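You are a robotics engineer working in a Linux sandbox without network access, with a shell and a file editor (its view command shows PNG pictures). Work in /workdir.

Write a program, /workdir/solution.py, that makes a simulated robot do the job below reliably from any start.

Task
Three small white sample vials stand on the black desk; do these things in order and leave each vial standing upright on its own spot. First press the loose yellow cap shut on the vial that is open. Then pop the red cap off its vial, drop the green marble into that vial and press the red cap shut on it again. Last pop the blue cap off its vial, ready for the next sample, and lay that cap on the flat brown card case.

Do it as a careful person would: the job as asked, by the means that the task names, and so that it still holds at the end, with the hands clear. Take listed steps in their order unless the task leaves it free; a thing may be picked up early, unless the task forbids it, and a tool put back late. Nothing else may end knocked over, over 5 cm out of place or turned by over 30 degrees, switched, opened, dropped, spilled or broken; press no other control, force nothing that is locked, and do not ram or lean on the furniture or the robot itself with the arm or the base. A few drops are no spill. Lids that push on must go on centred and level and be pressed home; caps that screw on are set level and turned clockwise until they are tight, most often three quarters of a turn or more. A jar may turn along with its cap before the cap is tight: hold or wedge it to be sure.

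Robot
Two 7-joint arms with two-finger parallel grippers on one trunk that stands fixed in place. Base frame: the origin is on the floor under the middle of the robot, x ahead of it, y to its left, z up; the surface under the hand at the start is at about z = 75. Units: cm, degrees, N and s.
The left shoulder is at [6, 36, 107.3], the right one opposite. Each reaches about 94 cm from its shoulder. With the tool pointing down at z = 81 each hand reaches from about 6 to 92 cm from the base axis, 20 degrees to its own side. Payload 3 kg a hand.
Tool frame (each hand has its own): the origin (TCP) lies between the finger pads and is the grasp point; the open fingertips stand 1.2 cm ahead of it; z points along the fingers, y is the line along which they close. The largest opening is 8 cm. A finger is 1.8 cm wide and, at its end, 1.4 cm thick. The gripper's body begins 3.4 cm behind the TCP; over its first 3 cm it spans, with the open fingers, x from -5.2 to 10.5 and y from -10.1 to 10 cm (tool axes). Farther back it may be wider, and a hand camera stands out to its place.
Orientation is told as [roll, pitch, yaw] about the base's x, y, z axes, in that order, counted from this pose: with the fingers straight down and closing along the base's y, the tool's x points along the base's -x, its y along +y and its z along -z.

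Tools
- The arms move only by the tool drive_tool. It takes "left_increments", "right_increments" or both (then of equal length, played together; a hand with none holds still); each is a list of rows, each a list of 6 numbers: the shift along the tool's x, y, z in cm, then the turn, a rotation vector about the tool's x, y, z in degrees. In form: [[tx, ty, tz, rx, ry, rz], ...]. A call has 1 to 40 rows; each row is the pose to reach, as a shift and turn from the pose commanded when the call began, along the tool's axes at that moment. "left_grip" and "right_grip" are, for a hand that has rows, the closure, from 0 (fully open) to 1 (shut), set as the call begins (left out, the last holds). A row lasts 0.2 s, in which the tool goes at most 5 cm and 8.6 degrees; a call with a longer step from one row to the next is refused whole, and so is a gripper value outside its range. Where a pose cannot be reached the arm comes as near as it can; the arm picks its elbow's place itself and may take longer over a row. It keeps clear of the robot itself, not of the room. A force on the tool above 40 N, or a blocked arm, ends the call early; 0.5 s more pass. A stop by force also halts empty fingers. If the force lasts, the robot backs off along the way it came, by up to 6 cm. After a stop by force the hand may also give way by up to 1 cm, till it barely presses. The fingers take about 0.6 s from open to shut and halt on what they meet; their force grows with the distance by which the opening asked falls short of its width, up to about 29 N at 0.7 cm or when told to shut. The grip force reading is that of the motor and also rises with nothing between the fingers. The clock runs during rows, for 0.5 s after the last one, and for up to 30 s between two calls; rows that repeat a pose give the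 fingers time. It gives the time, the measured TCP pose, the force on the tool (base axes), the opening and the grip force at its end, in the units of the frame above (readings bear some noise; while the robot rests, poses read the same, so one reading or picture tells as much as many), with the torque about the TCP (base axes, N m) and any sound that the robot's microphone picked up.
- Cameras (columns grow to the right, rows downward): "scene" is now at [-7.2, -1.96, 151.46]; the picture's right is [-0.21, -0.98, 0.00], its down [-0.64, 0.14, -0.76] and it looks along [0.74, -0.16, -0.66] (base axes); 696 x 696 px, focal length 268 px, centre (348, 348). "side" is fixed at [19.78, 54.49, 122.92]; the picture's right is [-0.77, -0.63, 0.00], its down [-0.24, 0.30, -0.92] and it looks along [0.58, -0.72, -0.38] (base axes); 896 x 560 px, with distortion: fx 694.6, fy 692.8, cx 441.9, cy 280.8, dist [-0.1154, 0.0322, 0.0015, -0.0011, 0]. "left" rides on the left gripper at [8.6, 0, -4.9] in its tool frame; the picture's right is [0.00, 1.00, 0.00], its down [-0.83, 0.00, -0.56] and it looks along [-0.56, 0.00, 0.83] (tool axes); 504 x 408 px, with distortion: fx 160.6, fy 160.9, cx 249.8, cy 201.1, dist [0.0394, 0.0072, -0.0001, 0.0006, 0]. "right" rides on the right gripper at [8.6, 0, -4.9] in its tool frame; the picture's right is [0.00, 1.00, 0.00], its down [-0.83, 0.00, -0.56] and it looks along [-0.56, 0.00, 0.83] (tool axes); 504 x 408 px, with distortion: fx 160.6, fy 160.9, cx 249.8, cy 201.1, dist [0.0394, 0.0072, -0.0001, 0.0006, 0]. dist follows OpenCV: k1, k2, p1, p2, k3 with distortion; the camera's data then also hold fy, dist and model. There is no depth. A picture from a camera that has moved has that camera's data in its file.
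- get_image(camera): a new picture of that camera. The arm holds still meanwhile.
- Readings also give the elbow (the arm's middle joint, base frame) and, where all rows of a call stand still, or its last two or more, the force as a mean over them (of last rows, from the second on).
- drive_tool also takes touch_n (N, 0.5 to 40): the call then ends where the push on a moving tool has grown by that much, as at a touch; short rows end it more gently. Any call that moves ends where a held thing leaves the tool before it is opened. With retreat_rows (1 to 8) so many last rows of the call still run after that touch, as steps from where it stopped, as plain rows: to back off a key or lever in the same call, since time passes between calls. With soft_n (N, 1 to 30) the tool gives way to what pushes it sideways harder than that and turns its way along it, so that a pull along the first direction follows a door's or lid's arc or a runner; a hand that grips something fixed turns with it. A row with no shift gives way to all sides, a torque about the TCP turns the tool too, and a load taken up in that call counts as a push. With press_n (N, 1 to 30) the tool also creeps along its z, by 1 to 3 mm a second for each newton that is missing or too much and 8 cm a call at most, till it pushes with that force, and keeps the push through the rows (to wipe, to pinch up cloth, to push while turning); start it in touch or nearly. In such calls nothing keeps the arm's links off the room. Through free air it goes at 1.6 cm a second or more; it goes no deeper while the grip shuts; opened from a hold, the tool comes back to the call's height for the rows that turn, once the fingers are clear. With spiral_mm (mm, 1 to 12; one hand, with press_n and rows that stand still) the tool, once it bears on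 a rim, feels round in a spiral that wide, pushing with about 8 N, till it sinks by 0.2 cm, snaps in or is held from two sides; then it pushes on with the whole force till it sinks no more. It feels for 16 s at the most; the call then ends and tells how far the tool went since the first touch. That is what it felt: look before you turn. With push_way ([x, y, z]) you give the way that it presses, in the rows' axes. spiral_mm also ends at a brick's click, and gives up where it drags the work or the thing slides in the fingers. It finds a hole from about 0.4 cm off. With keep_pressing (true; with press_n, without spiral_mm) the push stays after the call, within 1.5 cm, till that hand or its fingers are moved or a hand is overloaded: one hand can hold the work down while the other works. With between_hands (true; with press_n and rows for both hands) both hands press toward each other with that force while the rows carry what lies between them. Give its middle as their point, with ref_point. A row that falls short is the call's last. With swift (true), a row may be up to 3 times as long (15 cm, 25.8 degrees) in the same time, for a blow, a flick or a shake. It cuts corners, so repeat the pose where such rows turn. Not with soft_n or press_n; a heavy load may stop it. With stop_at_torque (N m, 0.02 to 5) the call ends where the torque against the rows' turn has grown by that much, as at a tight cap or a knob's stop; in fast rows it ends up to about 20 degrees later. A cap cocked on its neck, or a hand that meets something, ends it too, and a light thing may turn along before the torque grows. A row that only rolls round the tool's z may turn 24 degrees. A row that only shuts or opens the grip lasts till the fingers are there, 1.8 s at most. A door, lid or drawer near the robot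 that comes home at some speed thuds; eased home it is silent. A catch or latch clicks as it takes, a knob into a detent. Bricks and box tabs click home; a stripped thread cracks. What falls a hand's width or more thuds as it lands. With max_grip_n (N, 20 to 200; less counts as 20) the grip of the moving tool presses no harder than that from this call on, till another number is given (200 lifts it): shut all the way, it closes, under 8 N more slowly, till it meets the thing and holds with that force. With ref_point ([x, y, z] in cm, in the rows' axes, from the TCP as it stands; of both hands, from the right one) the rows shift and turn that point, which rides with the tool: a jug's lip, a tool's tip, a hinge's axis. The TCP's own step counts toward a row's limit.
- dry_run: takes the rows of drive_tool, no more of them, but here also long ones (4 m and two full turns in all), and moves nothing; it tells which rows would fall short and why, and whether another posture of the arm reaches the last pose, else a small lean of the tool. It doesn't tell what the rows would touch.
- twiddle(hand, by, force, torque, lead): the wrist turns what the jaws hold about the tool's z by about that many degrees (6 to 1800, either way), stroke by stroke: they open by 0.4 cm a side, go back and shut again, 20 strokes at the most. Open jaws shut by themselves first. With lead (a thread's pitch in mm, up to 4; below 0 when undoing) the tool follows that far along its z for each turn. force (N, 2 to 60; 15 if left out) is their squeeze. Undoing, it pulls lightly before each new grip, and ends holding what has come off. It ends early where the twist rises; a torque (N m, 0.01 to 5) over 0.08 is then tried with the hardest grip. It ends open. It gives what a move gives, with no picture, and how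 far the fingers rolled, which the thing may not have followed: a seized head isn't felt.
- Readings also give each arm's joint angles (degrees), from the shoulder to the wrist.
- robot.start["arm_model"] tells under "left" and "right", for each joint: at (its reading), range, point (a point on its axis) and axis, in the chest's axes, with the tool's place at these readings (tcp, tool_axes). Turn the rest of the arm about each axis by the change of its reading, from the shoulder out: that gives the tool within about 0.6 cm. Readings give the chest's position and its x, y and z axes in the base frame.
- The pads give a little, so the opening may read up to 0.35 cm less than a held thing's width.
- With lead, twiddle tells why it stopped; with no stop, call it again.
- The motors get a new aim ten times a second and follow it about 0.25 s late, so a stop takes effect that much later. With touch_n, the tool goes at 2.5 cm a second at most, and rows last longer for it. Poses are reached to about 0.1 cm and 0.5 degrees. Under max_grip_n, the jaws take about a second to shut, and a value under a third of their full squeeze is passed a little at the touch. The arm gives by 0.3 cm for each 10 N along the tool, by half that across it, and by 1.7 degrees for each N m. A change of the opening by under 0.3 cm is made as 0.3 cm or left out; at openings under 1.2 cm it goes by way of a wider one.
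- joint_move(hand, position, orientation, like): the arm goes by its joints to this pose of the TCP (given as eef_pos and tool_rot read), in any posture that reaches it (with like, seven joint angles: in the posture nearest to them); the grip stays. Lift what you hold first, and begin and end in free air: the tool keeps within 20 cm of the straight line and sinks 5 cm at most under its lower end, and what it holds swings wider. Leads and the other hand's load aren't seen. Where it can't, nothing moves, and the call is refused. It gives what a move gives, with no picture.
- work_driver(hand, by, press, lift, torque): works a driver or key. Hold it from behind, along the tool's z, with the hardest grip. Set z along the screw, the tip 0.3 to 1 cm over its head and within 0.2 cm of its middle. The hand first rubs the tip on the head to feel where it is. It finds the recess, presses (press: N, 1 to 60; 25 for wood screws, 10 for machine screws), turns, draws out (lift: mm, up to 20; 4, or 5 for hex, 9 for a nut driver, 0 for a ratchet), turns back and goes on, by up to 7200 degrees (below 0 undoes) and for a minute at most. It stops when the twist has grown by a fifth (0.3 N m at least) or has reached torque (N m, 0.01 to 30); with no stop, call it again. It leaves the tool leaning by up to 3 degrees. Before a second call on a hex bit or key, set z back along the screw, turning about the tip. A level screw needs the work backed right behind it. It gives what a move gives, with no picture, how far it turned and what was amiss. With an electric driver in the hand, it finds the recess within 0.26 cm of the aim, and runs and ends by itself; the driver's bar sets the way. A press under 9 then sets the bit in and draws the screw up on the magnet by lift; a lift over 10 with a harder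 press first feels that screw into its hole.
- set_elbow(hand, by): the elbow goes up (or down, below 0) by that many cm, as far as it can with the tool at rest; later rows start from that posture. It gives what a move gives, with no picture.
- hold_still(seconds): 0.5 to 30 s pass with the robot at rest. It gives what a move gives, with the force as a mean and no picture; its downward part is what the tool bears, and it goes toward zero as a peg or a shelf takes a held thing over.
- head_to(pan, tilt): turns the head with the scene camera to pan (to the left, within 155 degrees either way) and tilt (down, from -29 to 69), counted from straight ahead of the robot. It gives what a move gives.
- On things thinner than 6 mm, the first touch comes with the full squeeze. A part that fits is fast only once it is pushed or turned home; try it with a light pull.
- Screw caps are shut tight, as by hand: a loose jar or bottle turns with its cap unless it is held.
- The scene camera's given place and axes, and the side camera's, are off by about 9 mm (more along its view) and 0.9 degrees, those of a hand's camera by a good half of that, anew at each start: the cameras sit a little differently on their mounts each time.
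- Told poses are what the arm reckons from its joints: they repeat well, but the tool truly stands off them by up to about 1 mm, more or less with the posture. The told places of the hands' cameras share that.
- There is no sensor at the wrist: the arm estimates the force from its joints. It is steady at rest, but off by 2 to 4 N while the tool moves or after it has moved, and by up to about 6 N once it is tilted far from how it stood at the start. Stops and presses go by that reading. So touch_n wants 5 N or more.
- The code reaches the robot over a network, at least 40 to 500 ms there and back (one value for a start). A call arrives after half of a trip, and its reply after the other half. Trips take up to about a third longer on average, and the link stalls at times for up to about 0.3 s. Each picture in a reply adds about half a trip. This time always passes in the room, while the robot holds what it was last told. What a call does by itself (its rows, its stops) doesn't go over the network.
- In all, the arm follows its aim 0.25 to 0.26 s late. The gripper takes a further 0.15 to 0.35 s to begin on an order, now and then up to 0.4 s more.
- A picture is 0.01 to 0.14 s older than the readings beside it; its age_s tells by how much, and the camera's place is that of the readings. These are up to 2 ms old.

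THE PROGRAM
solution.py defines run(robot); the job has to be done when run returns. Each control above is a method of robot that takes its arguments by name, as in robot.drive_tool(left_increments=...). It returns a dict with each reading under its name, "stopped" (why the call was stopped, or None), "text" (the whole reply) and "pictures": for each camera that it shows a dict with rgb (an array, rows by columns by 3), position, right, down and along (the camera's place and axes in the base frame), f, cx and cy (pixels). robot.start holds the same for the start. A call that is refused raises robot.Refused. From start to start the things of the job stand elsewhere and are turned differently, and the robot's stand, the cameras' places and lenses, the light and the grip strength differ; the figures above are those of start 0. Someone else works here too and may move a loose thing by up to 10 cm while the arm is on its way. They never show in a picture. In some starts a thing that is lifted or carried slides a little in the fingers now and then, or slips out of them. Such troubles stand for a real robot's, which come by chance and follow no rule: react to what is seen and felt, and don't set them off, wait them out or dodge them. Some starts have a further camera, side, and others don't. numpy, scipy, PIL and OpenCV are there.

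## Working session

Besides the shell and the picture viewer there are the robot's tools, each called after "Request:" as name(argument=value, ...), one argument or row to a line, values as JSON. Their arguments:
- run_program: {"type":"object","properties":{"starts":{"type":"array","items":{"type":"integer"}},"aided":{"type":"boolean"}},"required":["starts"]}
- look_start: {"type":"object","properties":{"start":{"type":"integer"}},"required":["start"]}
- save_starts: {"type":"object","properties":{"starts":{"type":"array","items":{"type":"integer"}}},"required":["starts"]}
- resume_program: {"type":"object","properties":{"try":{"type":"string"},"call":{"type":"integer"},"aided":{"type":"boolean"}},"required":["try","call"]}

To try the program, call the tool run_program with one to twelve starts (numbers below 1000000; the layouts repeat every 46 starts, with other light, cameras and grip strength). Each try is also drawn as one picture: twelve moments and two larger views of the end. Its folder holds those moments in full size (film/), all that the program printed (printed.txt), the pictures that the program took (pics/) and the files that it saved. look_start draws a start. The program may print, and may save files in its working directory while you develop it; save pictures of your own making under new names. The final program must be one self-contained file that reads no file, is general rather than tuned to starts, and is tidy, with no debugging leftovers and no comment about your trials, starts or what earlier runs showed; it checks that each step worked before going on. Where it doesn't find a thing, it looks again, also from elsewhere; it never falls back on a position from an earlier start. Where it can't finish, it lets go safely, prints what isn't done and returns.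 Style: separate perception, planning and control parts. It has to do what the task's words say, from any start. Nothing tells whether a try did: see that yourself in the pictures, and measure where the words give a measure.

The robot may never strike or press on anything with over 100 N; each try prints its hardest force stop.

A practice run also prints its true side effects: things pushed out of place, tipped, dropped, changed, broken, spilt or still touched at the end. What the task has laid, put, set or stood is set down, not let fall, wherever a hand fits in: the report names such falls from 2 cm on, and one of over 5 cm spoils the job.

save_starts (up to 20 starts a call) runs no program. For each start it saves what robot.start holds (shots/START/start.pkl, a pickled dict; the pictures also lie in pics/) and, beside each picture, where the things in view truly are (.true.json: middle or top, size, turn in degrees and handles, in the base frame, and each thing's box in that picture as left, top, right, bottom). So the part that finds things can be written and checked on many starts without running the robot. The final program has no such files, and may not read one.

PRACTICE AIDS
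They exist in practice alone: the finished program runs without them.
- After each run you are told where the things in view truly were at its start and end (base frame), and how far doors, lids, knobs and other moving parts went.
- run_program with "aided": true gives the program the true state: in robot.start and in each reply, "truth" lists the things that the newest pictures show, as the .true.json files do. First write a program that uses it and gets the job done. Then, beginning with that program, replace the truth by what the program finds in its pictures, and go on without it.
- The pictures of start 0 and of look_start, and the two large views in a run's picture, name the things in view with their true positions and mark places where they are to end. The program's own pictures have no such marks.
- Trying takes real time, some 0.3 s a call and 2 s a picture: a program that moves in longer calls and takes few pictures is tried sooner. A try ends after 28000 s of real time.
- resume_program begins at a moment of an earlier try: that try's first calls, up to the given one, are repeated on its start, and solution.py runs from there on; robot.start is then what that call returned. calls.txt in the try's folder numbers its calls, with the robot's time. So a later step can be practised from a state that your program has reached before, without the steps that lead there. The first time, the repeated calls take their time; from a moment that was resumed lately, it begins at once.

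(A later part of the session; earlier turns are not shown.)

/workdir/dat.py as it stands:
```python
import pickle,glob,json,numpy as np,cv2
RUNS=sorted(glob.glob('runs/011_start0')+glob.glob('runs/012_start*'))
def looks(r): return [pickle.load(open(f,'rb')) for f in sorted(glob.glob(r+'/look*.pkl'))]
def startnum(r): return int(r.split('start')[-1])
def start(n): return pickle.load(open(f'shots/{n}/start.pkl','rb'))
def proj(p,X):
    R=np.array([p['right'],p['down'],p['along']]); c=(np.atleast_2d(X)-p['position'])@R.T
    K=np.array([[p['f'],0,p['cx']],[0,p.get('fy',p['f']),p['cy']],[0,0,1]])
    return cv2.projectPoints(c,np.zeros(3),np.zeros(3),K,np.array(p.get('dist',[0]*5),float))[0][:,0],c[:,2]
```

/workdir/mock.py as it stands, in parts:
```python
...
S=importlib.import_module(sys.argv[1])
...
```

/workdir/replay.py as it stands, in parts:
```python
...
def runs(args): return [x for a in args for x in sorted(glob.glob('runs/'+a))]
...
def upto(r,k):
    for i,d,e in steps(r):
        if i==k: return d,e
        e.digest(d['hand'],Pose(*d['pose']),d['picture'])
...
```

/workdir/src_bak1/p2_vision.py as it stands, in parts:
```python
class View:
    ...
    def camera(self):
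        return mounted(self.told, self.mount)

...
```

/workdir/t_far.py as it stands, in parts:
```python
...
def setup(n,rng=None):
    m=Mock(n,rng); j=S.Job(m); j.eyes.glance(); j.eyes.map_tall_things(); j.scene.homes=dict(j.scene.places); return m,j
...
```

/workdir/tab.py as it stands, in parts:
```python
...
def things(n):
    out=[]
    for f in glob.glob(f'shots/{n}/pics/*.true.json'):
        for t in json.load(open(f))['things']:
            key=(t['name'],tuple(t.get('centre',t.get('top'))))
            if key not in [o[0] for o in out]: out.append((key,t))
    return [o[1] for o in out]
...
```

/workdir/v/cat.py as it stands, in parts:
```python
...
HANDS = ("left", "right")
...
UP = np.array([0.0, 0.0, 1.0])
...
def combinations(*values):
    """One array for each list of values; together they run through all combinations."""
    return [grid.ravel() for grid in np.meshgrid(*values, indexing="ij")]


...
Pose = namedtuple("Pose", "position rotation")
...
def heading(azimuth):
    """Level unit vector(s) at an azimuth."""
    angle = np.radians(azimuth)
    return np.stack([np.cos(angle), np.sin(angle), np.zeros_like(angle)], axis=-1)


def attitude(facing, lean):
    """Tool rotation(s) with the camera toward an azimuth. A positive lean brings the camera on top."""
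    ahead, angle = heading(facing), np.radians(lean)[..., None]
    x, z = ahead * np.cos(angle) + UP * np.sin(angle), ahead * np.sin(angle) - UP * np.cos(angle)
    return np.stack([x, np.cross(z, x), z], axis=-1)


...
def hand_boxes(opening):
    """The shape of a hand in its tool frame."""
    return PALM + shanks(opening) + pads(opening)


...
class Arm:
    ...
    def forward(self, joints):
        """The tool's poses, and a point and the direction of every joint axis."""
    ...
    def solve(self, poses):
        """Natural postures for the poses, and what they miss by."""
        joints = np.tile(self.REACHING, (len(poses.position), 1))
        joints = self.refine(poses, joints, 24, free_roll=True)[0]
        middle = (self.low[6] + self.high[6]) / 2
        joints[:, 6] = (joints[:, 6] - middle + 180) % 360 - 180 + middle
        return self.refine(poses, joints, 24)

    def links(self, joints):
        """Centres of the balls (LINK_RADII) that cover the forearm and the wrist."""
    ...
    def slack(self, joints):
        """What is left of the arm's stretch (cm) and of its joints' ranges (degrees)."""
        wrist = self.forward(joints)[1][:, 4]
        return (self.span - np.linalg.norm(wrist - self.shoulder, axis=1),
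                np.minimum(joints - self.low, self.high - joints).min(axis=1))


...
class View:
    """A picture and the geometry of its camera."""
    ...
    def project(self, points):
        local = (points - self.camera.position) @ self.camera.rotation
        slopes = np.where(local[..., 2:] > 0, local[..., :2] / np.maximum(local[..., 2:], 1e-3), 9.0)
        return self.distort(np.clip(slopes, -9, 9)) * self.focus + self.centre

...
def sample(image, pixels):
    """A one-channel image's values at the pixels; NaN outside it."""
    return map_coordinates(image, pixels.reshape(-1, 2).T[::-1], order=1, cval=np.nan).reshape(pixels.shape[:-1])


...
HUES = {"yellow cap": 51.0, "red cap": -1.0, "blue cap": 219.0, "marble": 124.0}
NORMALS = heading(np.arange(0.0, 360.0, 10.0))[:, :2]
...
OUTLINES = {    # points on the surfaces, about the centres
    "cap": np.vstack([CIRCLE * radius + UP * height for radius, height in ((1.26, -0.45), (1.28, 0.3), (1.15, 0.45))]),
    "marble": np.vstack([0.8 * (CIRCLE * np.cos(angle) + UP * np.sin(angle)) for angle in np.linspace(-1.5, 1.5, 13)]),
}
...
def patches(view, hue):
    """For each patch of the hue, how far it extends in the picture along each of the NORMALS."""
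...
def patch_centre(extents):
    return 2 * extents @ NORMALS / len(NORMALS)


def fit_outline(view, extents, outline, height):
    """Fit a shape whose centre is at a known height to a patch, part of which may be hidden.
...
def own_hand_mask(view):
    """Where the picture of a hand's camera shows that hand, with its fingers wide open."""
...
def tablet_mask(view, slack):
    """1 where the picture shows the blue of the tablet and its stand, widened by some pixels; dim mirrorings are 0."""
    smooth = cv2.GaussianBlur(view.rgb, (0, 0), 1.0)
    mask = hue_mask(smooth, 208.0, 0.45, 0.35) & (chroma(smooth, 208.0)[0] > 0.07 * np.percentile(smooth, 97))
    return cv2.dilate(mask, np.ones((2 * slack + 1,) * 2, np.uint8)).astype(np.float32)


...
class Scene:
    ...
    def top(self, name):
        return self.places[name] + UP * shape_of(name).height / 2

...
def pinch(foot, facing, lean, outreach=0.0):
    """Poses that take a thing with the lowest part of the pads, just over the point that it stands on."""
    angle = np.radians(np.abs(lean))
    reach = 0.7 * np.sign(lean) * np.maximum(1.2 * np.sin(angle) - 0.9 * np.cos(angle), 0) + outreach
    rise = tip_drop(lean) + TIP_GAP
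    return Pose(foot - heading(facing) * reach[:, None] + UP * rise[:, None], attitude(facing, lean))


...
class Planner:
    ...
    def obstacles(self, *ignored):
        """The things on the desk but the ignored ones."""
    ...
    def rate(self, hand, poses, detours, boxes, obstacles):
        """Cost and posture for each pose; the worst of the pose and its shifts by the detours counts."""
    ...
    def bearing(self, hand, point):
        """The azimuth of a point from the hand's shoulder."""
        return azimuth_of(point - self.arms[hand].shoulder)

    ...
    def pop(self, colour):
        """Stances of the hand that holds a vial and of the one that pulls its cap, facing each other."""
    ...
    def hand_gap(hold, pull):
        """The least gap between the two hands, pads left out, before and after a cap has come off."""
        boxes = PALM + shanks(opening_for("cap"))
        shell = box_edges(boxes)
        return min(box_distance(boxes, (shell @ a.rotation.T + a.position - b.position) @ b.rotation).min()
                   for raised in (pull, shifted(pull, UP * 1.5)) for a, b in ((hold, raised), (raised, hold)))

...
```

```bash
cd /workdir && cat > why2.py <<'E'
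from replay import *
ims=[]
for a in sys.argv[1:]:
    r,k,name=a.split(':'); name=name.replace('_',' '); d=looks(runs([r])[0])[int(k)]; h=d['hand']
    f=f'/tmp/m_{r}_{h}.npy'
    if not os.path.exists(f): np.save(f,upto(runs([r])[0],int(k))[1].mounts[h])
    v=View(h,d['picture'],np.load(f)); true=d['got'][name]; c=v.project(true); S=6; o=np.round(c-40).astype(int)
    im=cv2.resize(np.pad(d['picture']['rgb'],((99,99),(99,99),(0,0)))[o[1]+99:o[1]+179,o[0]+99:o[0]+179],None,fx=S,fy=S,interpolation=cv2.INTER_NEAREST).copy()
    P=lambda p:np.round((p-o+.5)*S).astype(np.int32)
    for ex in patches(v,HUES[name]):
        if np.linalg.norm(patch_centre(ex)-c)>30: continue
        N2=np.roll(np.arange(36),1); poly=np.array([np.linalg.solve(NORMALS[[i,j]],ex[[i,j]]) for i,j in zip(range(36),N2)])
        cv2.polylines(im,[P(poly)],True,(0,255,0),1)
        hgt=75.45 if true[2]<76 else true[2]; fd=fit_outline(v,ex,OUTLINES[name.split()[-1]],hgt); print(a,fd.centre-true,'%.2f'%fd.merit)
        cv2.polylines(im,[cv2.convexHull(P(v.project(fd.centre+OUTLINES[name.split()[-1]])))],True,(0,255,255),1)
    ims.append(im)
while len(ims)%3: ims.append(ims[0]*0)
cv2.imwrite('v/a.png',np.vstack([np.hstack(ims[i:i+3]) for i in range(0,len(ims),3)])[...,::-1])
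E
python why2.py 014_start11:32:red_cap 014_start12:12:yellow_cap 014_start13:34:red_cap 014_start14:12:yellow_cap 014_start14:11:yellow_cap 014_start10:17:red_cap
```

```text
014_start11:32:red_cap [-1.65 -0.93  0.05] -0.70
014_start12:12:yellow_cap [ 0.1  -0.2   0.05] 0.41
014_start13:34:red_cap [-0.1   0.25  0.05] 0.04
014_start14:12:yellow_cap [0.01 0.51 0.05] -0.19
014_start14:11:yellow_cap [-0.04  0.16  0.05] 0.98
014_start10:17:red_cap [0.13 0.17 0.  ] 0.99
```

View /workdir/v/a.png

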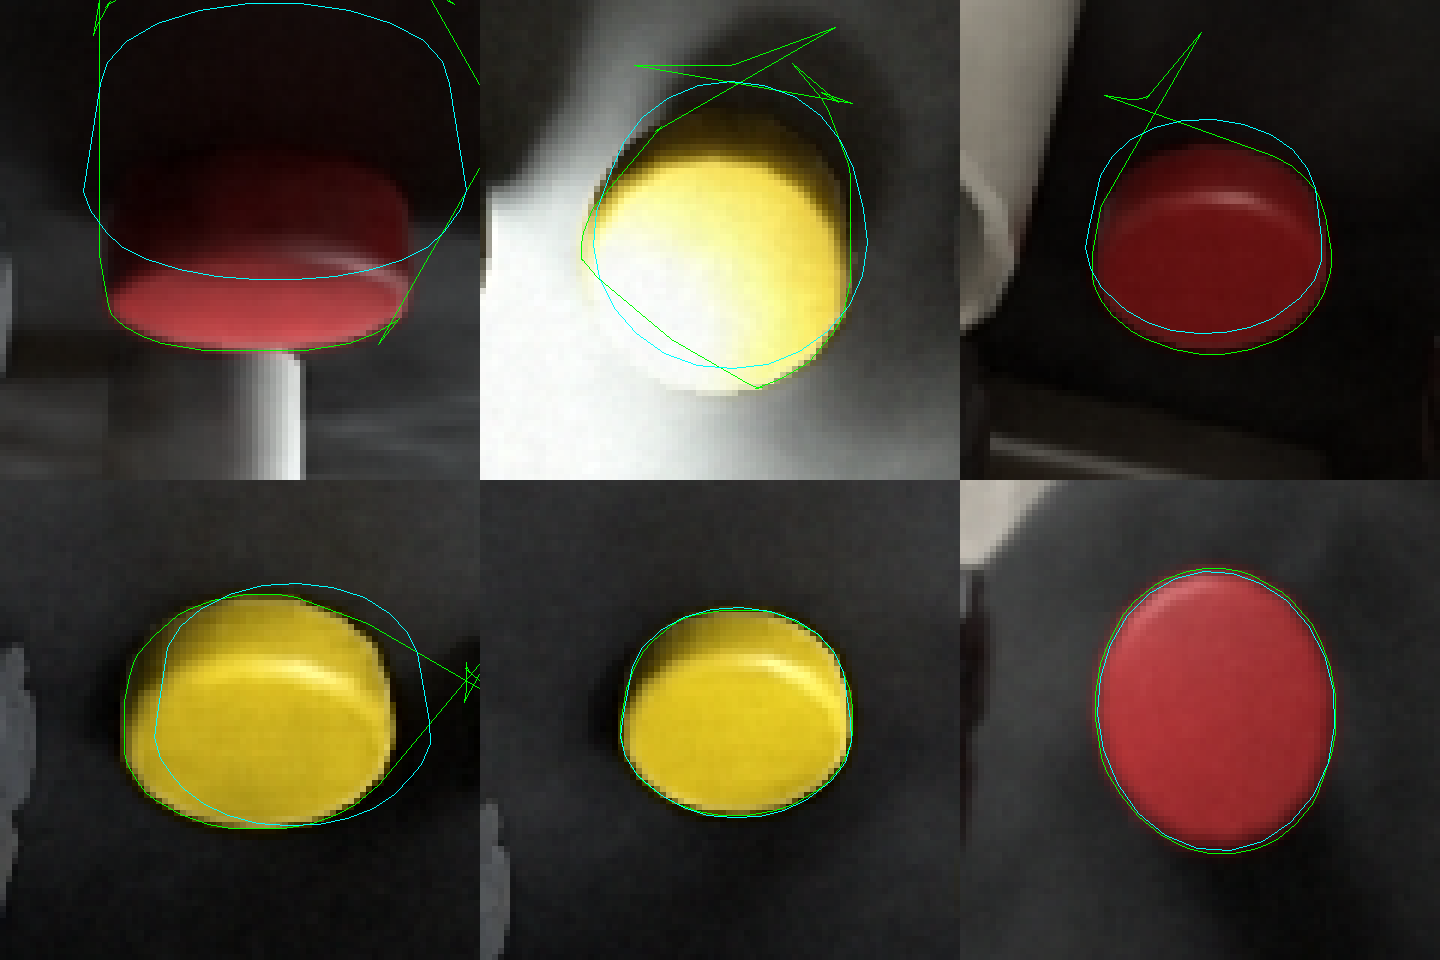

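```bash
cd /workdir && cat > orth.py <<'E'
from replay import *
ims=[]
for r in runs(sys.argv[1:]):
    ov,mounts,mid,tab=pickle.load(open(r+'/ov.pkl','rb')); t=np.arange(-26,26,.17)
    G=np.array([mid[0],mid[1],76.0])+np.stack(np.meshgrid(-t,-t,[0.],indexing='ij'),-1)[:,:,0]; S=[]
    for s,p in ov:
        if s not in HANDS: continue
        v=View(s,p,mounts[s]); px=v.project(G); hid=own_hand_mask(v)
        im=np.stack([sample(np.where(hid,np.nan,v.rgb[...,k]),px) for k in range(3)],-1)
        sight=v.camera.position-G; im[sight[...,2]<.5*np.linalg.norm(sight,axis=-1)]=np.nan; S.append(im)
    M=np.nanmedian(S,0); w=(M[...,0]-M[...,2])/(M.mean(2)+8)
    a=(255*np.clip(np.nan_to_num(M)/160,0,1)**.6).astype(np.uint8); b=np.repeat(np.clip(np.nan_to_num(w)*400+60,0,255).astype(np.uint8)[...,None],3,2)
    cv2.putText(a,r[5:],(3,12),0,.42,(255,255,0),1); ims+=[np.vstack([a,b])]
while len(ims)%5: ims.append(ims[0]*0)
cv2.imwrite('v/a.png',np.vstack([np.hstack(ims[i:i+5]) for i in range(0,len(ims),5)])[...,::-1])
E
python orth.py '013_start[68]' '014_start1[012489]' '014_start2*' 2>&1 | grep -v -i warn | tail -3
```

```text
(no output)
```

View /workdir/v/a.png

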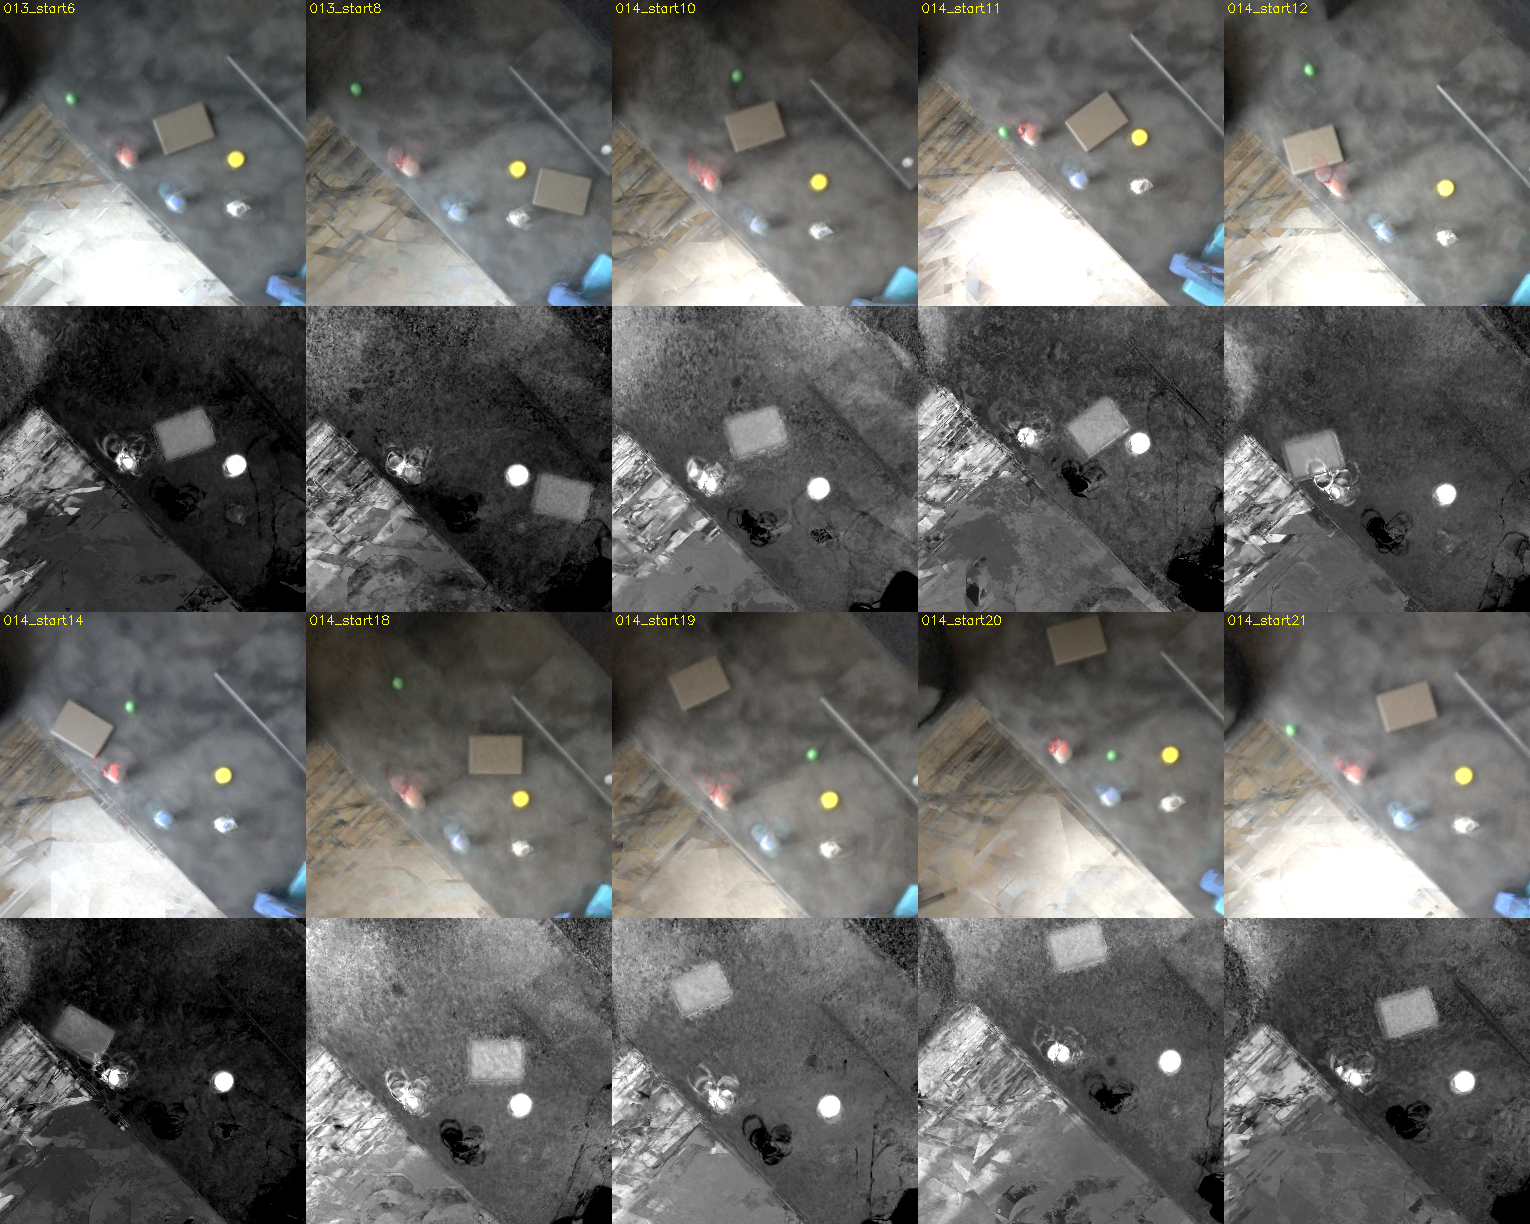

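```bash
cd /workdir && cat > tm2.py <<'E'
from replay import *
ims=[]
for r in runs(sys.argv[1:]):
    ov,mounts,mid,tab=pickle.load(open(r+'/ov.pkl','rb'))
    o=tab-[50.1,-26.8,85.1]; w=np.array([.515,.857,0]); n=np.array([.857,-.515,0]); a=np.radians(22); up=UP*np.cos(a)+n*np.sin(a); c=np.array([50.1,-26.8,85.3])+o-.5*n
    T=np.array([c+a*w+b*up for a in np.linspace(-12.4,12.4,14) for b in np.linspace(-9.3,9.3,10) if abs(a)>12 or abs(b)>9])
    for s,p in ov:
        v=View(s,p,mounts[s]); im=(255*(p['rgb']/255.)**.7).astype(np.uint8); m=tablet_mask(v,1).astype(np.uint8)
        cv2.drawContours(im,cv2.findContours(m,cv2.RETR_LIST,cv2.CHAIN_APPROX_NONE)[0],-1,(255,255,0),1)
        if s in HANDS: cv2.drawContours(im,cv2.findContours(own_hand_mask(v).astype(np.uint8),cv2.RETR_LIST,cv2.CHAIN_APPROX_NONE)[0],-1,(0,255,0),1)
        for q in v.project(T):
            if np.abs(q).max()<2000: cv2.circle(im,tuple(np.round(q).astype(int)),2,(255,0,0),-1)
        if s in HANDS: ims.append(cv2.resize(im,(390,316),interpolation=cv2.INTER_AREA))
while len(ims)%4: ims.append(ims[0]*0)
cv2.imwrite('v/a.png',np.vstack([np.hstack(ims[i:i+4]) for i in range(0,len(ims),4)])[...,::-1])
E
python tm2.py 014_start13; python - <<'E'
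import json,glob
for f in sorted(glob.glob('/workdir/shots/13/pics/*.true.json'))[:2]:
    d=json.load(open(f)); d=d if isinstance(d,list) else d.get('things',d)
    for t in d:
        if 'tablet' in t['name'] or 'monitor' in t['name'] or 'helmet' in t['name']: print(t)
E
cat t_far.py tab.py
```

```text
{'name': 'tablet wake button', 'centre': [45.6, -38.0, 94.9], 'handles': [[45.7, -38.0, 95.2]], 'moves': 'slides', 'axis': [-0.29, 0.18, -0.94], 'now': -0.0, 'shut_open': [0.0, 0.3]}
{'name': 'tablet', 'centre': [46.6, -30.3, 85.1], 'size': [26.8, 14.0, 20.2], 'yaw': -121.0, 'tilt': 0, 'foot_top_z': [75.0, 95.2]}
{'name': 'monitor', 'centre': [85.2, -25.2, 98.2], 'size': [66.0, 17.0, 46.5], 'yaw': -137.0, 'tilt': 0, 'foot_top_z': [75.0, 121.5], 'box': [-40, 202, 175, 405]}
{'name': 'monitor power button', 'centre': [74.5, -26.9, 76.5], 'handles': [[74.5, -26.9, 76.7]], 'moves': 'slides', 'axis': [0.0, 0.0, -1.0], 'now': -0.0, 'shut_open': [0.0, 0.3], 'box': [26, 217, 38, 223]}
{'name': 'skate helmet', 'centre': [85.9, 36.4, 81.7], 'size': [21.2, 24.4, 13.5], 'yaw': -135.0, 'tilt': 0, 'foot_top_z': [75.0, 88.5], 'box': [255, 214, 348, 302]}
{'name': 'tablet wake button', 'centre': [45.6, -38.0, 94.9], 'handles': [[45.7, -38.0, 95.2]], 'moves': 'slides', 'axis': [-0.29, 0.18, -0.94], 'now': -0.0, 'shut_open': [0.0, 0.3], 'box': [84, 43, 111, 70]}
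{'name': 'tablet', 'centre': [46.6, -30.3, 85.1], 'size': [26.8, 14.0, 20.2], 'yaw': -121.0, 'tilt': 0, 'foot_top_z': [75.0, 95.2], 'box': [-23, -36, 311, 183]}
{'name': 'monitor', 'centre': [85.2, -25.2, 98.2], 'size': [66.0, 17.0, 46.5], 'yaw': -137.0, 'tilt': 0, 'foot_top_z': [75.0, 121.5], 'box': [-47, 168, 364, 437]}
{'name': 'monitor power button', 'centre': [74.5, -26.9, 76.5], 'handles': [[74.5, -26.9, 76.7]], 'moves': 'slides', 'axis': [0.0, 0.0, -1.0], 'now': -0.0, 'shut_open': [0.0, 0.3], 'box': [245, 209, 251, 214]}
{'name': 'skate helmet', 'centre': [85.9, 36.4, 81.7], 'size': [21.2, 24.4, 13.5], 'yaw': -135.0, 'tilt': 0, 'foot_top_z': [75.0, 88.5], 'box': [413, 211, 526, 301]}
import sys; sys.argv=['x','sol_stub']+sys.argv[1:]
from mock import *
np.set_printoptions(suppress=True,precision=2,linewidth=200)
def setup(n,rng=None):
    m=Mock(n,rng); j=S.Job(m); j.eyes.glance(); j.eyes.map_tall_things(); j.scene.homes=dict(j.scene.places); return m,j
if __name__=='__main__':
    m,j=setup(18); a=j.planner.arms['left']
    q=np.array([[14.5,87.4,5.5,38.7,-13.1,6.9,-173.0],[14.4,81.0,4.5,47.3,-13.3,5.0,-171.8]]); L=a.links(q); print(a.forward(q)[0].position,a.slack(q))
    B=S.cylinder_balls(np.array([71.5,6.3,79.45]),S.SHAPES['cap'])
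    print((np.linalg.norm(L[:,:,None]-B[:,:3],axis=-1)-B[:,3]).min(2)-a.LINK_RADII); print(L[0])
    for n in (13,18,3,12):
        m,j=setup(n); P=j.planner; sc=j.scene; sc.places.pop('red cap'); sc.places['yellow cap']=sc.places['yellow vial']+[0,0,2.45]
        ob=P.obstacles('marble'); tall=np.arange(len(ob))<len(sc.tall)
        for h in S.HANDS:
            a=P.arms[h]; f,l,b=S.combinations(np.arange(-70,70,2.5),np.arange(26,56,1.5),[0,0.3]); G=S.pinch(sc.places['marble']-[0,0,.8],f,l); G=S.shifted(G,-S.heading(f)*b[:,None])
            q,miss=a.solve(G); ok=miss<0.1; L=a.links(q); g=(np.linalg.norm(L[:,:,None]-ob[:,:3],axis=-1)-ob[:,3]-a.LINK_RADII[:,None]).min(1)
            st=a.slack(q)[0]; gs,gt=g[:,~tall].min(1),g[:,tall].min(1)
            score=np.where(ok,np.minimum(np.minimum(gs,gt),3*st),-9)
            for i in np.argsort(-score)[:3]:
                if ok[i]: print(n,h,f[i],l[i],b[i],'small %.2f tall %.2f stretch %.2f'%(gs[i],gt[i],st[i]),q[i].round())
import pickle, json, glob, numpy as np
def things(n):
    out=[]
    for f in glob.glob(f'shots/{n}/pics/*.true.json'):
        for t in json.load(open(f))['things']:
            key=(t['name'],tuple(t.get('centre',t.get('top'))))
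            if key not in [o[0] for o in out]: out.append((key,t))
    return [o[1] for o in out]
if __name__=='__main__':
  for n in range(30):
    s=pickle.load(open(f'shots/{n}/start.pkl','rb'))
    print('---',n,list(s['pictures']),'L',s['left_eef_pos'],s['left_tool_rot'],'R',s['right_eef_pos'],s['right_tool_rot'],'chest',s['chest position'],s['head pan, tilt'])
    for t in sorted(things(n),key=lambda t:t['name']):
        if 'button' in t['name']: continue
        print('    ',t['name'],t.get('centre',t.get('top')),t.get('size'),t.get('yaw'),t.get('tilt'))
```

View /workdir/v/a.png

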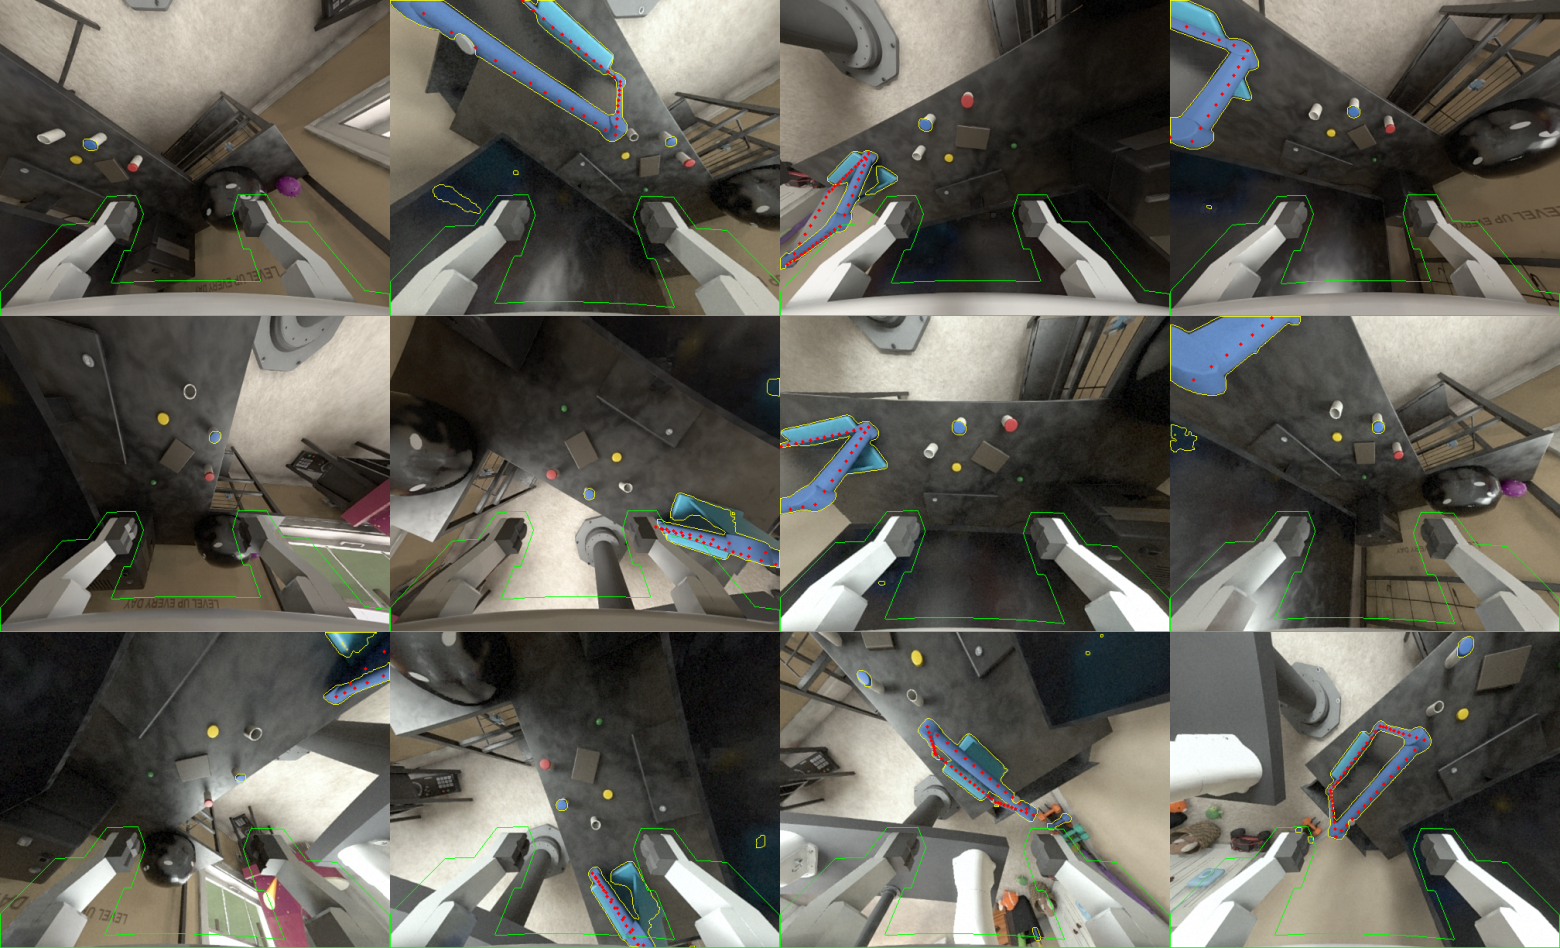

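```bash
cd /workdir && cat > t14.py <<'E'
from t_far import *
m,j=setup(13); P=j.planner; sc=j.scene; sc.places.pop('red cap'); sc.places['yellow cap']=sc.places['yellow vial']+[0,0,2.45]
foot=sc.places['marble']-[0,0,.8]; ob=P.obstacles('marble')[len(sc.tall):]
def swivel(a,G,q,t):
    for k in range(60):
        tool,pts,ax=a.forward(q); e=np.hstack([G.position-tool.position,20*Rot.from_matrix(G.rotation@tool.rotation.transpose(0,2,1)).as_rotvec()])
        J=np.concatenate([np.cross(ax,tool.position[:,None]-pts),20*ax],2); d=np.zeros_like(q); d[:,2]=np.radians(np.clip(t-q[:,2],-4,4))*(k<45)
        q=np.clip(q+np.degrees(d+(J@np.linalg.solve(J.transpose(0,2,1)@J+.2*np.eye(6),(e-np.einsum('nji,nj->ni',J,d))[...,None]))[...,0]),a.low+3,a.high-3)
    return q,np.linalg.norm(e,axis=1)
for h in S.HANDS:
    a=P.arms[h]; sw,l,o=S.combinations(np.arange(-30,31,3.),np.arange(28,56,3.),[0,.3,.6]); G=S.pinch(foot,P.bearing(h,foot)+sw,l,o); q0,_=a.solve(G)
    for t in (-60,-30,0,30,60):
        q,miss=swivel(a,G,q0,t); L=a.links(q); gt=(srch.sdf(m.big[:1],L)-a.LINK_RADII); gs=(np.linalg.norm(L[:,:,None]-ob[:,:3],axis=-1)-ob[:,3]-a.LINK_RADII[:,None]).min((1,2)); st=a.slack(q)[0]
        for oo in (0,.3,.6):
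            score=np.where((miss<.1)&(o==oo),np.minimum(np.minimum(gs,gt.min(1)),6*st),-9); i=score.argmax()
            if score[i]>-9: print(h,t,oo,'sw',sw[i],'lean',l[i],'small %.2f tall %.2f (%d) stretch %.2f'%(gs[i],gt[i].min(),gt[i].argmin(),st[i]),q[i].round())
E
python t14.py; python - <<'E'
import numpy as np,sys
sys.path.insert(0,'/workdir')
from tab import things
for n in range(30):
    T=things(n); m=[t for t in T if t['name']=='marble'][0]['centre']; c=[t for t in T if t['name']=='card case'][0]['centre']
    d=lambda p:'%.1f %.1f'%(np.hypot(p[0]-6,p[1]-36),np.hypot(p[0]-6,p[1]+36))
    if min(map(float,d(m).split()))>85 or min(map(float,d(c).split()))>85: print(n,'marble',m,d(m),'card',c,d(c))
E
```

```text
left -60 0.6 sw -18.0 lean 55.0 small 1.67 tall 19.83 (1) stretch 0.03 [ 24.  95.   8.  24.  50.  14. 114.]
left -30 0.6 sw 18.0 lean 55.0 small 0.53 tall 19.65 (8) stretch 0.13 [  33.   92.  -30.   34.  -21.    8. -119.]
left 0 0.6 sw -3.0 lean 46.0 small 0.59 tall 16.94 (1) stretch 0.08 [  25.   91.   -0.   32.    9.   11. -191.]
left 30 0.6 sw -21.0 lean 55.0 small 1.63 tall 20.76 (1) stretch 0.09 [ 15.  92.  30.  32.  25.  11. 113.]
left 60 0.6 sw 18.0 lean 55.0 small 0.38 tall 19.65 (8) stretch 0.03 [  25.   95.   -7.   24.  -50.   14. -114.]
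right -60 0 sw 0.0 lean 43.0 small 1.49 tall 0.81 (4) stretch 0.00 [  29.   94.  -18.   26.   28.   19. -189.]
right -60 0.3 sw 3.0 lean 52.0 small 0.46 tall 0.31 (4) stretch 0.35 [  25.   89.    0.   38.   25.    1. -206.]
right -60 0.6 sw 24.0 lean 55.0 small 4.22 tall 4.26 (4) stretch 0.39 [ 43.  96. -60.  39. 132.  37.  97.]
right -30 0 sw 21.0 lean 52.0 small 3.70 tall 0.88 (4) stretch 0.05 [ 30.  96. -26.  23.  84.  25. 112.]
right -30 0.3 sw -3.0 lean 46.0 small 1.27 tall 3.59 (4) stretch 0.16 [  36.   92.  -30.   34.   48.   13. -194.]
right -30 0.6 sw -3.0 lean 43.0 small 2.16 tall 4.13 (4) stretch 0.29 [  36.   90.  -30.   37.   47.   16. -194.]
right 0 0 sw 18.0 lean 55.0 small 3.15 tall 0.23 (4) stretch 0.00 [ 25.  92.  -0.  27.  64.  15. 107.]
right 0 0.3 sw 15.0 lean 52.0 small 2.87 tall 0.87 (4) stretch 0.13 [ 25.  89.  -0.  34.  58.  12. 115.]
right 0 0.6 sw 15.0 lean 52.0 small 3.09 tall 1.32 (4) stretch 0.27 [ 26.  87.  -0.  37.  62.  11. 111.]
right 30 0 sw -9.0 lean 43.0 small -1.26 tall -1.28 (4) stretch 0.00 [  23.   93.   -1.   26.  -17.   19. -157.]
right 30 0.3 sw -15.0 lean 40.0 small -0.35 tall 0.30 (4) stretch 0.01 [  26.   90.   -9.   29.  -12.   23. -150.]
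right 30 0.6 sw -12.0 lean 37.0 small 0.96 tall -0.44 (4) stretch 0.00 [  23.   90.    1.   28.  -18.   27. -155.]
right 60 0 sw -9.0 lean 43.0 small -1.26 tall -1.28 (4) stretch 0.00 [  23.   93.   -1.   26.  -17.   19. -157.]
right 60 0.3 sw -15.0 lean 40.0 small -0.35 tall 0.30 (4) stretch 0.01 [  26.   90.   -9.   29.  -12.   23. -150.]
right 60 0.6 sw -12.0 lean 37.0 small 0.96 tall -0.44 (4) stretch 0.00 [  23.   90.    1.   28.  -18.   27. -155.]
0 marble [89.2, 16.4, 75.8] 85.5 98.3 card [86.1, -0.8, 75.6] 88.1 87.5
3 marble [89.8, 6.8, 75.8] 88.7 94.1 card [78.9, 0.3, 75.6] 81.2 81.4
7 marble [71.5, -3.3, 75.8] 76.4 73.2 card [87.5, 9.1, 75.6] 85.8 93.1
10 marble [89.4, 9.1, 75.8] 87.6 94.8 card [80.8, 6.0, 75.6] 80.6 85.8
12 marble [91.4, 11.3, 75.8] 88.9 97.6 card [77.8, 10.6, 75.6] 76.2 85.6
13 marble [88.0, -0.9, 75.8] 89.9 89.2 card [75.9, -2.8, 75.6] 79.9 77.4
18 marble [91.1, 9.1, 75.8] 89.3 96.3 card [78.8, -7.7, 75.6] 84.9 78.1
19 marble [79.2, -9.0, 75.8] 85.9 78.0 card [91.4, 10.3, 75.6] 89.2 97.1
20 marble [67.7, 1.5, 75.8] 70.7 72.2 card [87.3, 7.4, 75.6] 86.2 92.2
22 marble [90.2, 12.9, 75.8] 87.3 97.4 card [80.7, 1.3, 75.6] 82.4 83.5
24 marble [78.3, 5.1, 75.8] 78.6 83.2 card [88.8, 10.7, 75.6] 86.6 95.1
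26 marble [86.4, 6.2, 75.8] 85.7 90.8 card [96.0, 2.4, 75.6] 96.1 97.8
28 marble [88.7, 12.7, 75.8] 85.9 96.0 card [86.0, 1.0, 75.6] 87.3 88.1
```

```bash
cd /workdir && cat > t12.py <<'E'
from t_far import *
m,j=setup(int(sys.argv[2])); P=j.planner; sc=j.scene; sc.places['yellow cap']=sc.places['yellow vial']+[0,0,2.45]; print(sc.places['card'],sc.yaws)
vial,cap='red vial','red cap'; mouth,ob=sc.top(vial),P.obstacles(vial,cap); F=np.arange(-180,180,10.); B=S.hand_boxes(4.6)
print('facing    ',' '.join('%4d'%f for f in F))
for h in S.HANDS:
  for l in (46,52,58):
    G=S.Pose(mouth-.6*S.heading(F)+(2.7-4)*S.UP,S.attitude(F,F*0+l)); rt=-5*S.heading(F)
    print(h[0],'hold',l,' ',' '.join('%4.0f'%min(c,999) if np.isfinite(c) else '   .' for c in P.rate(h,G,[rt/2,rt,rt+S.UP*6.5],B,ob)[0]))
  for l in (58,64,70):
    print(h[0],'pull',l,' ',' '.join('%4.0f'%min(c,999) if np.isfinite(c) else '   .' for c in P.rate(h,S.pinch(mouth,F,F*0+l),[S.UP*6.5],B,ob)[0]))
for hl in (40,46,52,58):
  for pl in (58,64,70,76,82):
    print(hl,pl,[round(float(P.hand_gap(S.Pose(mouth-.6*S.heading(0.)+(2.7-4)*S.UP,S.attitude(0.,np.array(hl*1.))),S.Pose(*[x[0] for x in S.pinch(mouth,np.array([180.+k]),np.array([pl*1.]))]))),1) for k in (0,10,20,30,40,50,60)])
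E
python t12.py 12
```

```text
[77.8 10.6 75.6] {'card': -163.0}
facing     -180 -170 -160 -150 -140 -130 -120 -110 -100  -90  -80  -70  -60  -50  -40  -30  -20  -10    0   10   20   30   40   50   60   70   80   90  100  110  120  130  140  150  160  170
l hold 46      .    .    .    .    .    .    .    .    .    .    .    4    3    2    1    .    .    .    .    .    .    .    .    .    .    .    .    .    .    .    .    .    .    .    .    .
l hold 52      .    .    .    .    .    .    .    .    .    .    .    5    3    2    1    .    .    .    .    .    .    .    .    .    .    .    .    .    .    .    .    .    .    .    .    .
l hold 58      .    .    .    .    .    .    .    .    .    .   19    6    4    3    2    .    .    .    .    .    .    .    .    .    .    .    .    .    .    .    .    .    .    .    .    .
l pull 58      .    .    .    .    .    .    4    4    3    3    2    1    1    1    0    .    .    .    0    0    0  106    .    .    .    4    4    .    .    .    .    .    .    .    .    .
l pull 64      .    .    .    .    .    .    5    5    4    4    3    3    2    2    1    .    .    .    6    1    0    .    .    .    .    6    .    .    .    .    .    .    .    .    .    .
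l pull 70      .    .    .    .    .    .    7    5    5    4    4    4    3    2    2    .    .    .    .   71   18    .    .    .    .   15    .    .    .    .    .    .    .    .    .    .
r hold 46      .    .    .    .    .    .    .    .    .    .    .    .    .    3    1    .    .    .    .    .    .    .    .    .    .    .    .    .    .    .    .    .    .    .    .    .
r hold 52      .    .    .    .    .    .    .    .    .    .    .    .    .    6    1    .    .    .    .    .    .    .    .    .    .    .    .    .    .    .    .    .    .    .    .    .
r hold 58      .    .    .    .    .    .    .    .    .    .    .    .    .    .    1    .    .    .    .    .    .    .    .    .    .    .    .    .    .    .    .    .    .    .    .    .
r pull 58      .    .    .    .    .    .    .    .    .    .    .    .    .    2    0    2    5    3    .    1    .    .    .    .    .    4    0    1    1    8    .    .    .    .    .    .
r pull 64      .    .    .    .    .    .    .    .    .    .    .    .    .    4    0    5   63   30    .    3    .    .    .    .    .    6    1    3    8   83    .    .    .    .    .    .
r pull 70      .    .    .    .    .    .    .    .    .    .    .    .    .    .    0    9    .    .    .    .    .    .    .    .    .   14   66   77    .    .    .    .    .    .    .    .
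40 58 [-0.2, -0.5, -0.4, -0.3, -0.9, -1.0, -1.1]
40 64 [-0.3, -0.4, -0.3, -0.2, -0.8, -0.9, -1.1]
40 70 [-0.1, -0.2, -0.3, -0.2, -0.9, -0.9, -1.0]
40 76 [0.4, 0.3, 0.2, -0.1, -0.9, -0.9, -0.9]
40 82 [1.5, 1.2, 0.4, -0.1, -0.9, -0.9, -0.9]
46 58 [-0.4, -0.4, -0.4, -0.4, -0.7, -0.9, -1.0]
46 64 [-0.0, -0.1, -0.2, -0.3, -0.7, -0.9, -1.0]
46 70 [0.5, 0.3, 0.2, 0.2, -0.8, -0.9, -1.0]
46 76 [1.6, 1.3, 0.6, 0.1, -0.8, -0.9, -1.0]
46 82 [2.1, 1.3, 0.5, 0.0, -0.9, -0.9, -0.9]
52 58 [0.0, -0.1, -0.2, -0.3, -0.5, -0.9, -1.0]
52 64 [0.6, 0.4, 0.3, 0.2, -0.7, -0.9, -0.9]
52 70 [1.8, 1.5, 0.8, 0.3, -0.9, -0.9, -0.9]
52 76 [2.3, 1.5, 0.7, 0.2, -0.9, -0.9, -1.0]
52 82 [2.3, 1.4, 0.6, 0.1, -0.8, -0.9, -0.9]
58 58 [0.8, 0.6, 0.4, 0.3, -0.2, -0.9, -0.9]
58 64 [1.9, 1.7, 1.0, 0.5, -0.6, -0.8, -0.9]
58 70 [2.5, 1.7, 0.9, 0.4, -0.6, -0.8, -0.9]
58 76 [2.4, 1.6, 0.8, 0.3, -0.6, -0.8, -0.9]
58 82 [2.4, 1.6, 0.7, 0.2, -0.5, -0.8, -0.9]
```

```bash
cd /workdir && cat > moved.py <<'E'
from dat import *
import sys
for r in [x for a in sys.argv[1:] for x in sorted(glob.glob('runs/'+a))]:
    last={}; out=[]
    for i,d in enumerate(looks(r)):
        for n,p in d['got'].items():
            if n in last and ('vial' in n or n=='card') and np.linalg.norm(p-last[n])>.29: out.append(f"{i} {d['where'].split('/spied')[0]} {n} {(p-last[n]).round(1)}")
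            last[n]=p
    if out: print(r[5:],out)
E
python moved.py '013*' '014*'; grep -n "open_vial" runs/014_start11/trace.txt | sed -n 14,42p | cut -c1-230
```

```text
014_start11 ['23 open_vial/set_down/let_go red vial [0.7 0.5 0. ]', '39 close_vial/let_go red vial [0.1 0.3 0. ]']
014_start20 ['22 open_vial/set_down/carry red vial [0.  0.3 0. ]']
104:85 159.0 open_vial/approach/go/travel ('l', [76.06, 8.45, 84.22], [1.0, 0.5, 0.9], 4.61, 0.0) [-1  0  1  0 -1  0  0]
105:86 open_vial/approach/drift/spied/look/look image 19 left
107:87 163.5 open_vial/approach/ease/move ('l', [75.96, 8.48, 77.65], [1.0, 0.5, 0.2], 4.61, 0.0) [ 9 67  2 64 63 69 54]
108:88 open_vial/approach/drift/spied/look/look image 20 left
110:89 167.4 open_vial/approach/ease/move ('l', [75.09, 3.54, 77.69], [0.1, 1.6, 0.8], 4.61, 0.0) [12 67  4 64 64 65 56]
111:90 open_vial/approach/drift/spied/look/look image 21 left
113:91 169.7 open_vial/clasp/grip ('l', [75.09, 3.57, 77.68], [0.1, 1.7, 0.6], 2.27, 33.8) [12 67  4 64 64 65 56]
114:92 171.4 open_vial/clasp/grip ('r', [74.78, 2.44, 80.38], [-0.6, 3.0, 4.4], 2.44, 33.9) [23 58  0 80 99 46 48]
115:93 172.4 open_vial/pull_until_pop/strain ('l', [75.16, 3.57, 77.75], [1.9, 2.0, 4.3], 2.27, 33.9) ('r', [74.85, 2.46, 80.43], [-0.7, 2.9, 0.9], 2.44, 33.9)
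116:94 173.5 open_vial/pull_until_pop/strain ('l', [75.14, 3.61, 77.76], [1.6, 1.0, 7.6], 2.27, 34.4) ('r', [74.83, 2.51, 80.44], [0.5, 3.4, -3.5], 2.44, 33.5)
117:95 174.6 open_vial/pull_until_pop/strain ('l', [75.18, 3.58, 77.88], [-0.1, 1.7, 12.4], 2.27, 33.8) ('r', [74.9, 2.47, 80.56], [1.9, 3.2, -8.8], 2.44, 33.6)
118:96 176.4 open_vial/pull_until_pop/strain ('l', [75.15, 3.69, 77.65], [2.5, 1.7, 11.9], 2.27, 34.2) ('r', [74.79, 2.4, 80.93], [0.9, 1.2, 3.9], 2.44, 34.2) heard: pop
119:97 178.4 open_vial/pull_until_pop/strain ('l', [75.07, 3.57, 77.66], [2.2, 0.9, 2.2], 2.27, 34.4) ('r', [74.86, 2.42, 80.98], [1.7, 1.3, 3.6], 2.44, 33.6)
120:98 180.3 open_vial/grip ('l', [75.07, 3.57, 77.65], [2.4, 0.9, 1.6], 4.37, 0.2) [12 67  4 64 64 65 56]
121:99 183.2 open_vial/back_out/move ('l', [75.96, 8.46, 84.21], [1.5, 0.9, -0.2], 4.37, 0.1) [10 58  0 70 64 70 56]
122:100 185.1 open_vial/park/go/travel ('l', [71.04, 13.0, 94.67], [0.9, 0.0, 1.2], 4.37, 0.1) [0 0 0 0 0 0 0]
123:101 186.8 open_vial/park/go/travel ('l', [63.15, 18.7, 102.85], [-0.3, 0.8, -0.1], 4.37, 0.0) [0 0 0 0 0 0 0]
124:102 188.5 open_vial/park/go/travel ('l', [53.69, 24.92, 107.89], [-0.1, 1.0, -0.1], 4.37, 0.0) [ 1  0 -1  0  0  0  0]
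125:103 190.1 open_vial/park/go/travel ('l', [43.99, 30.94, 109.3], [-0.4, 0.5, 0.9], 4.37, 0.0) [-1  0  1  0  1  0 -1]
126:104 191.4 open_vial/back_out/move ('r', [74.85, 2.42, 82.9], [-0.5, 1.4, 3.5], 2.44, 33.9) [23 54  0 82 97 45 50]
127:105 194.3 open_vial/set_down/carry/go/travel ('r', [71.3, 0.54, 92.8], [0.1, 0.9, 3.6], 2.44, 34.4) [-1  0  1  0  0  0  0]
128:106 196.5 open_vial/set_down/carry/go/travel ('r', [65.12, 3.14, 86.91], [0.5, 2.3, 2.3], 2.44, 34.0) [-1  0  1  0 -1  0  0]
129:107 198.5 open_vial/set_down/carry/go/travel ('r', [62.23, 1.78, 82.34], [-0.4, 1.2, 0.1], 2.44, 33.7) [ 0  0  0  0 -1  0  0]
130:108 200.5 open_vial/set_down/carry/go/travel ('r', [63.78, 0.2, 80.92], [0.1, 0.0, -0.3], 2.44, 34.2) [0 0 0 0 0 0 0]
131:109 202.6 open_vial/set_down/carry/go/travel ('r', [67.82, 2.76, 83.26], [1.4, -1.5, 1.1], 2.44, 34.3) [ 1  0 -1  0  1  0  0]
132:110 203.8 open_vial/set_down/carry/go/travel ('r', [67.8, 2.76, 79.31], [2.4, -1.4, 1.7], 2.44, 34.3) [ 1  0 -2  0  1 -1  0]
133:111 205.7 open_vial/set_down/carry/move ('r', [70.56, 0.64, 79.21], [2.2, -0.5, 0.1], 2.44, 34.2) [ 39  55  -2  82 -68  52 -56]
134:112 207.3 open_vial/set_down/carry/ease/move ('r', [70.55, 0.67, 77.58], [2.4, -0.6, 0.9], 2.44, 34.2) [ 39  58  -2  80 -69  52 -55]
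135:113 open_vial/set_down/carry/spied/look/look image 22 right
```

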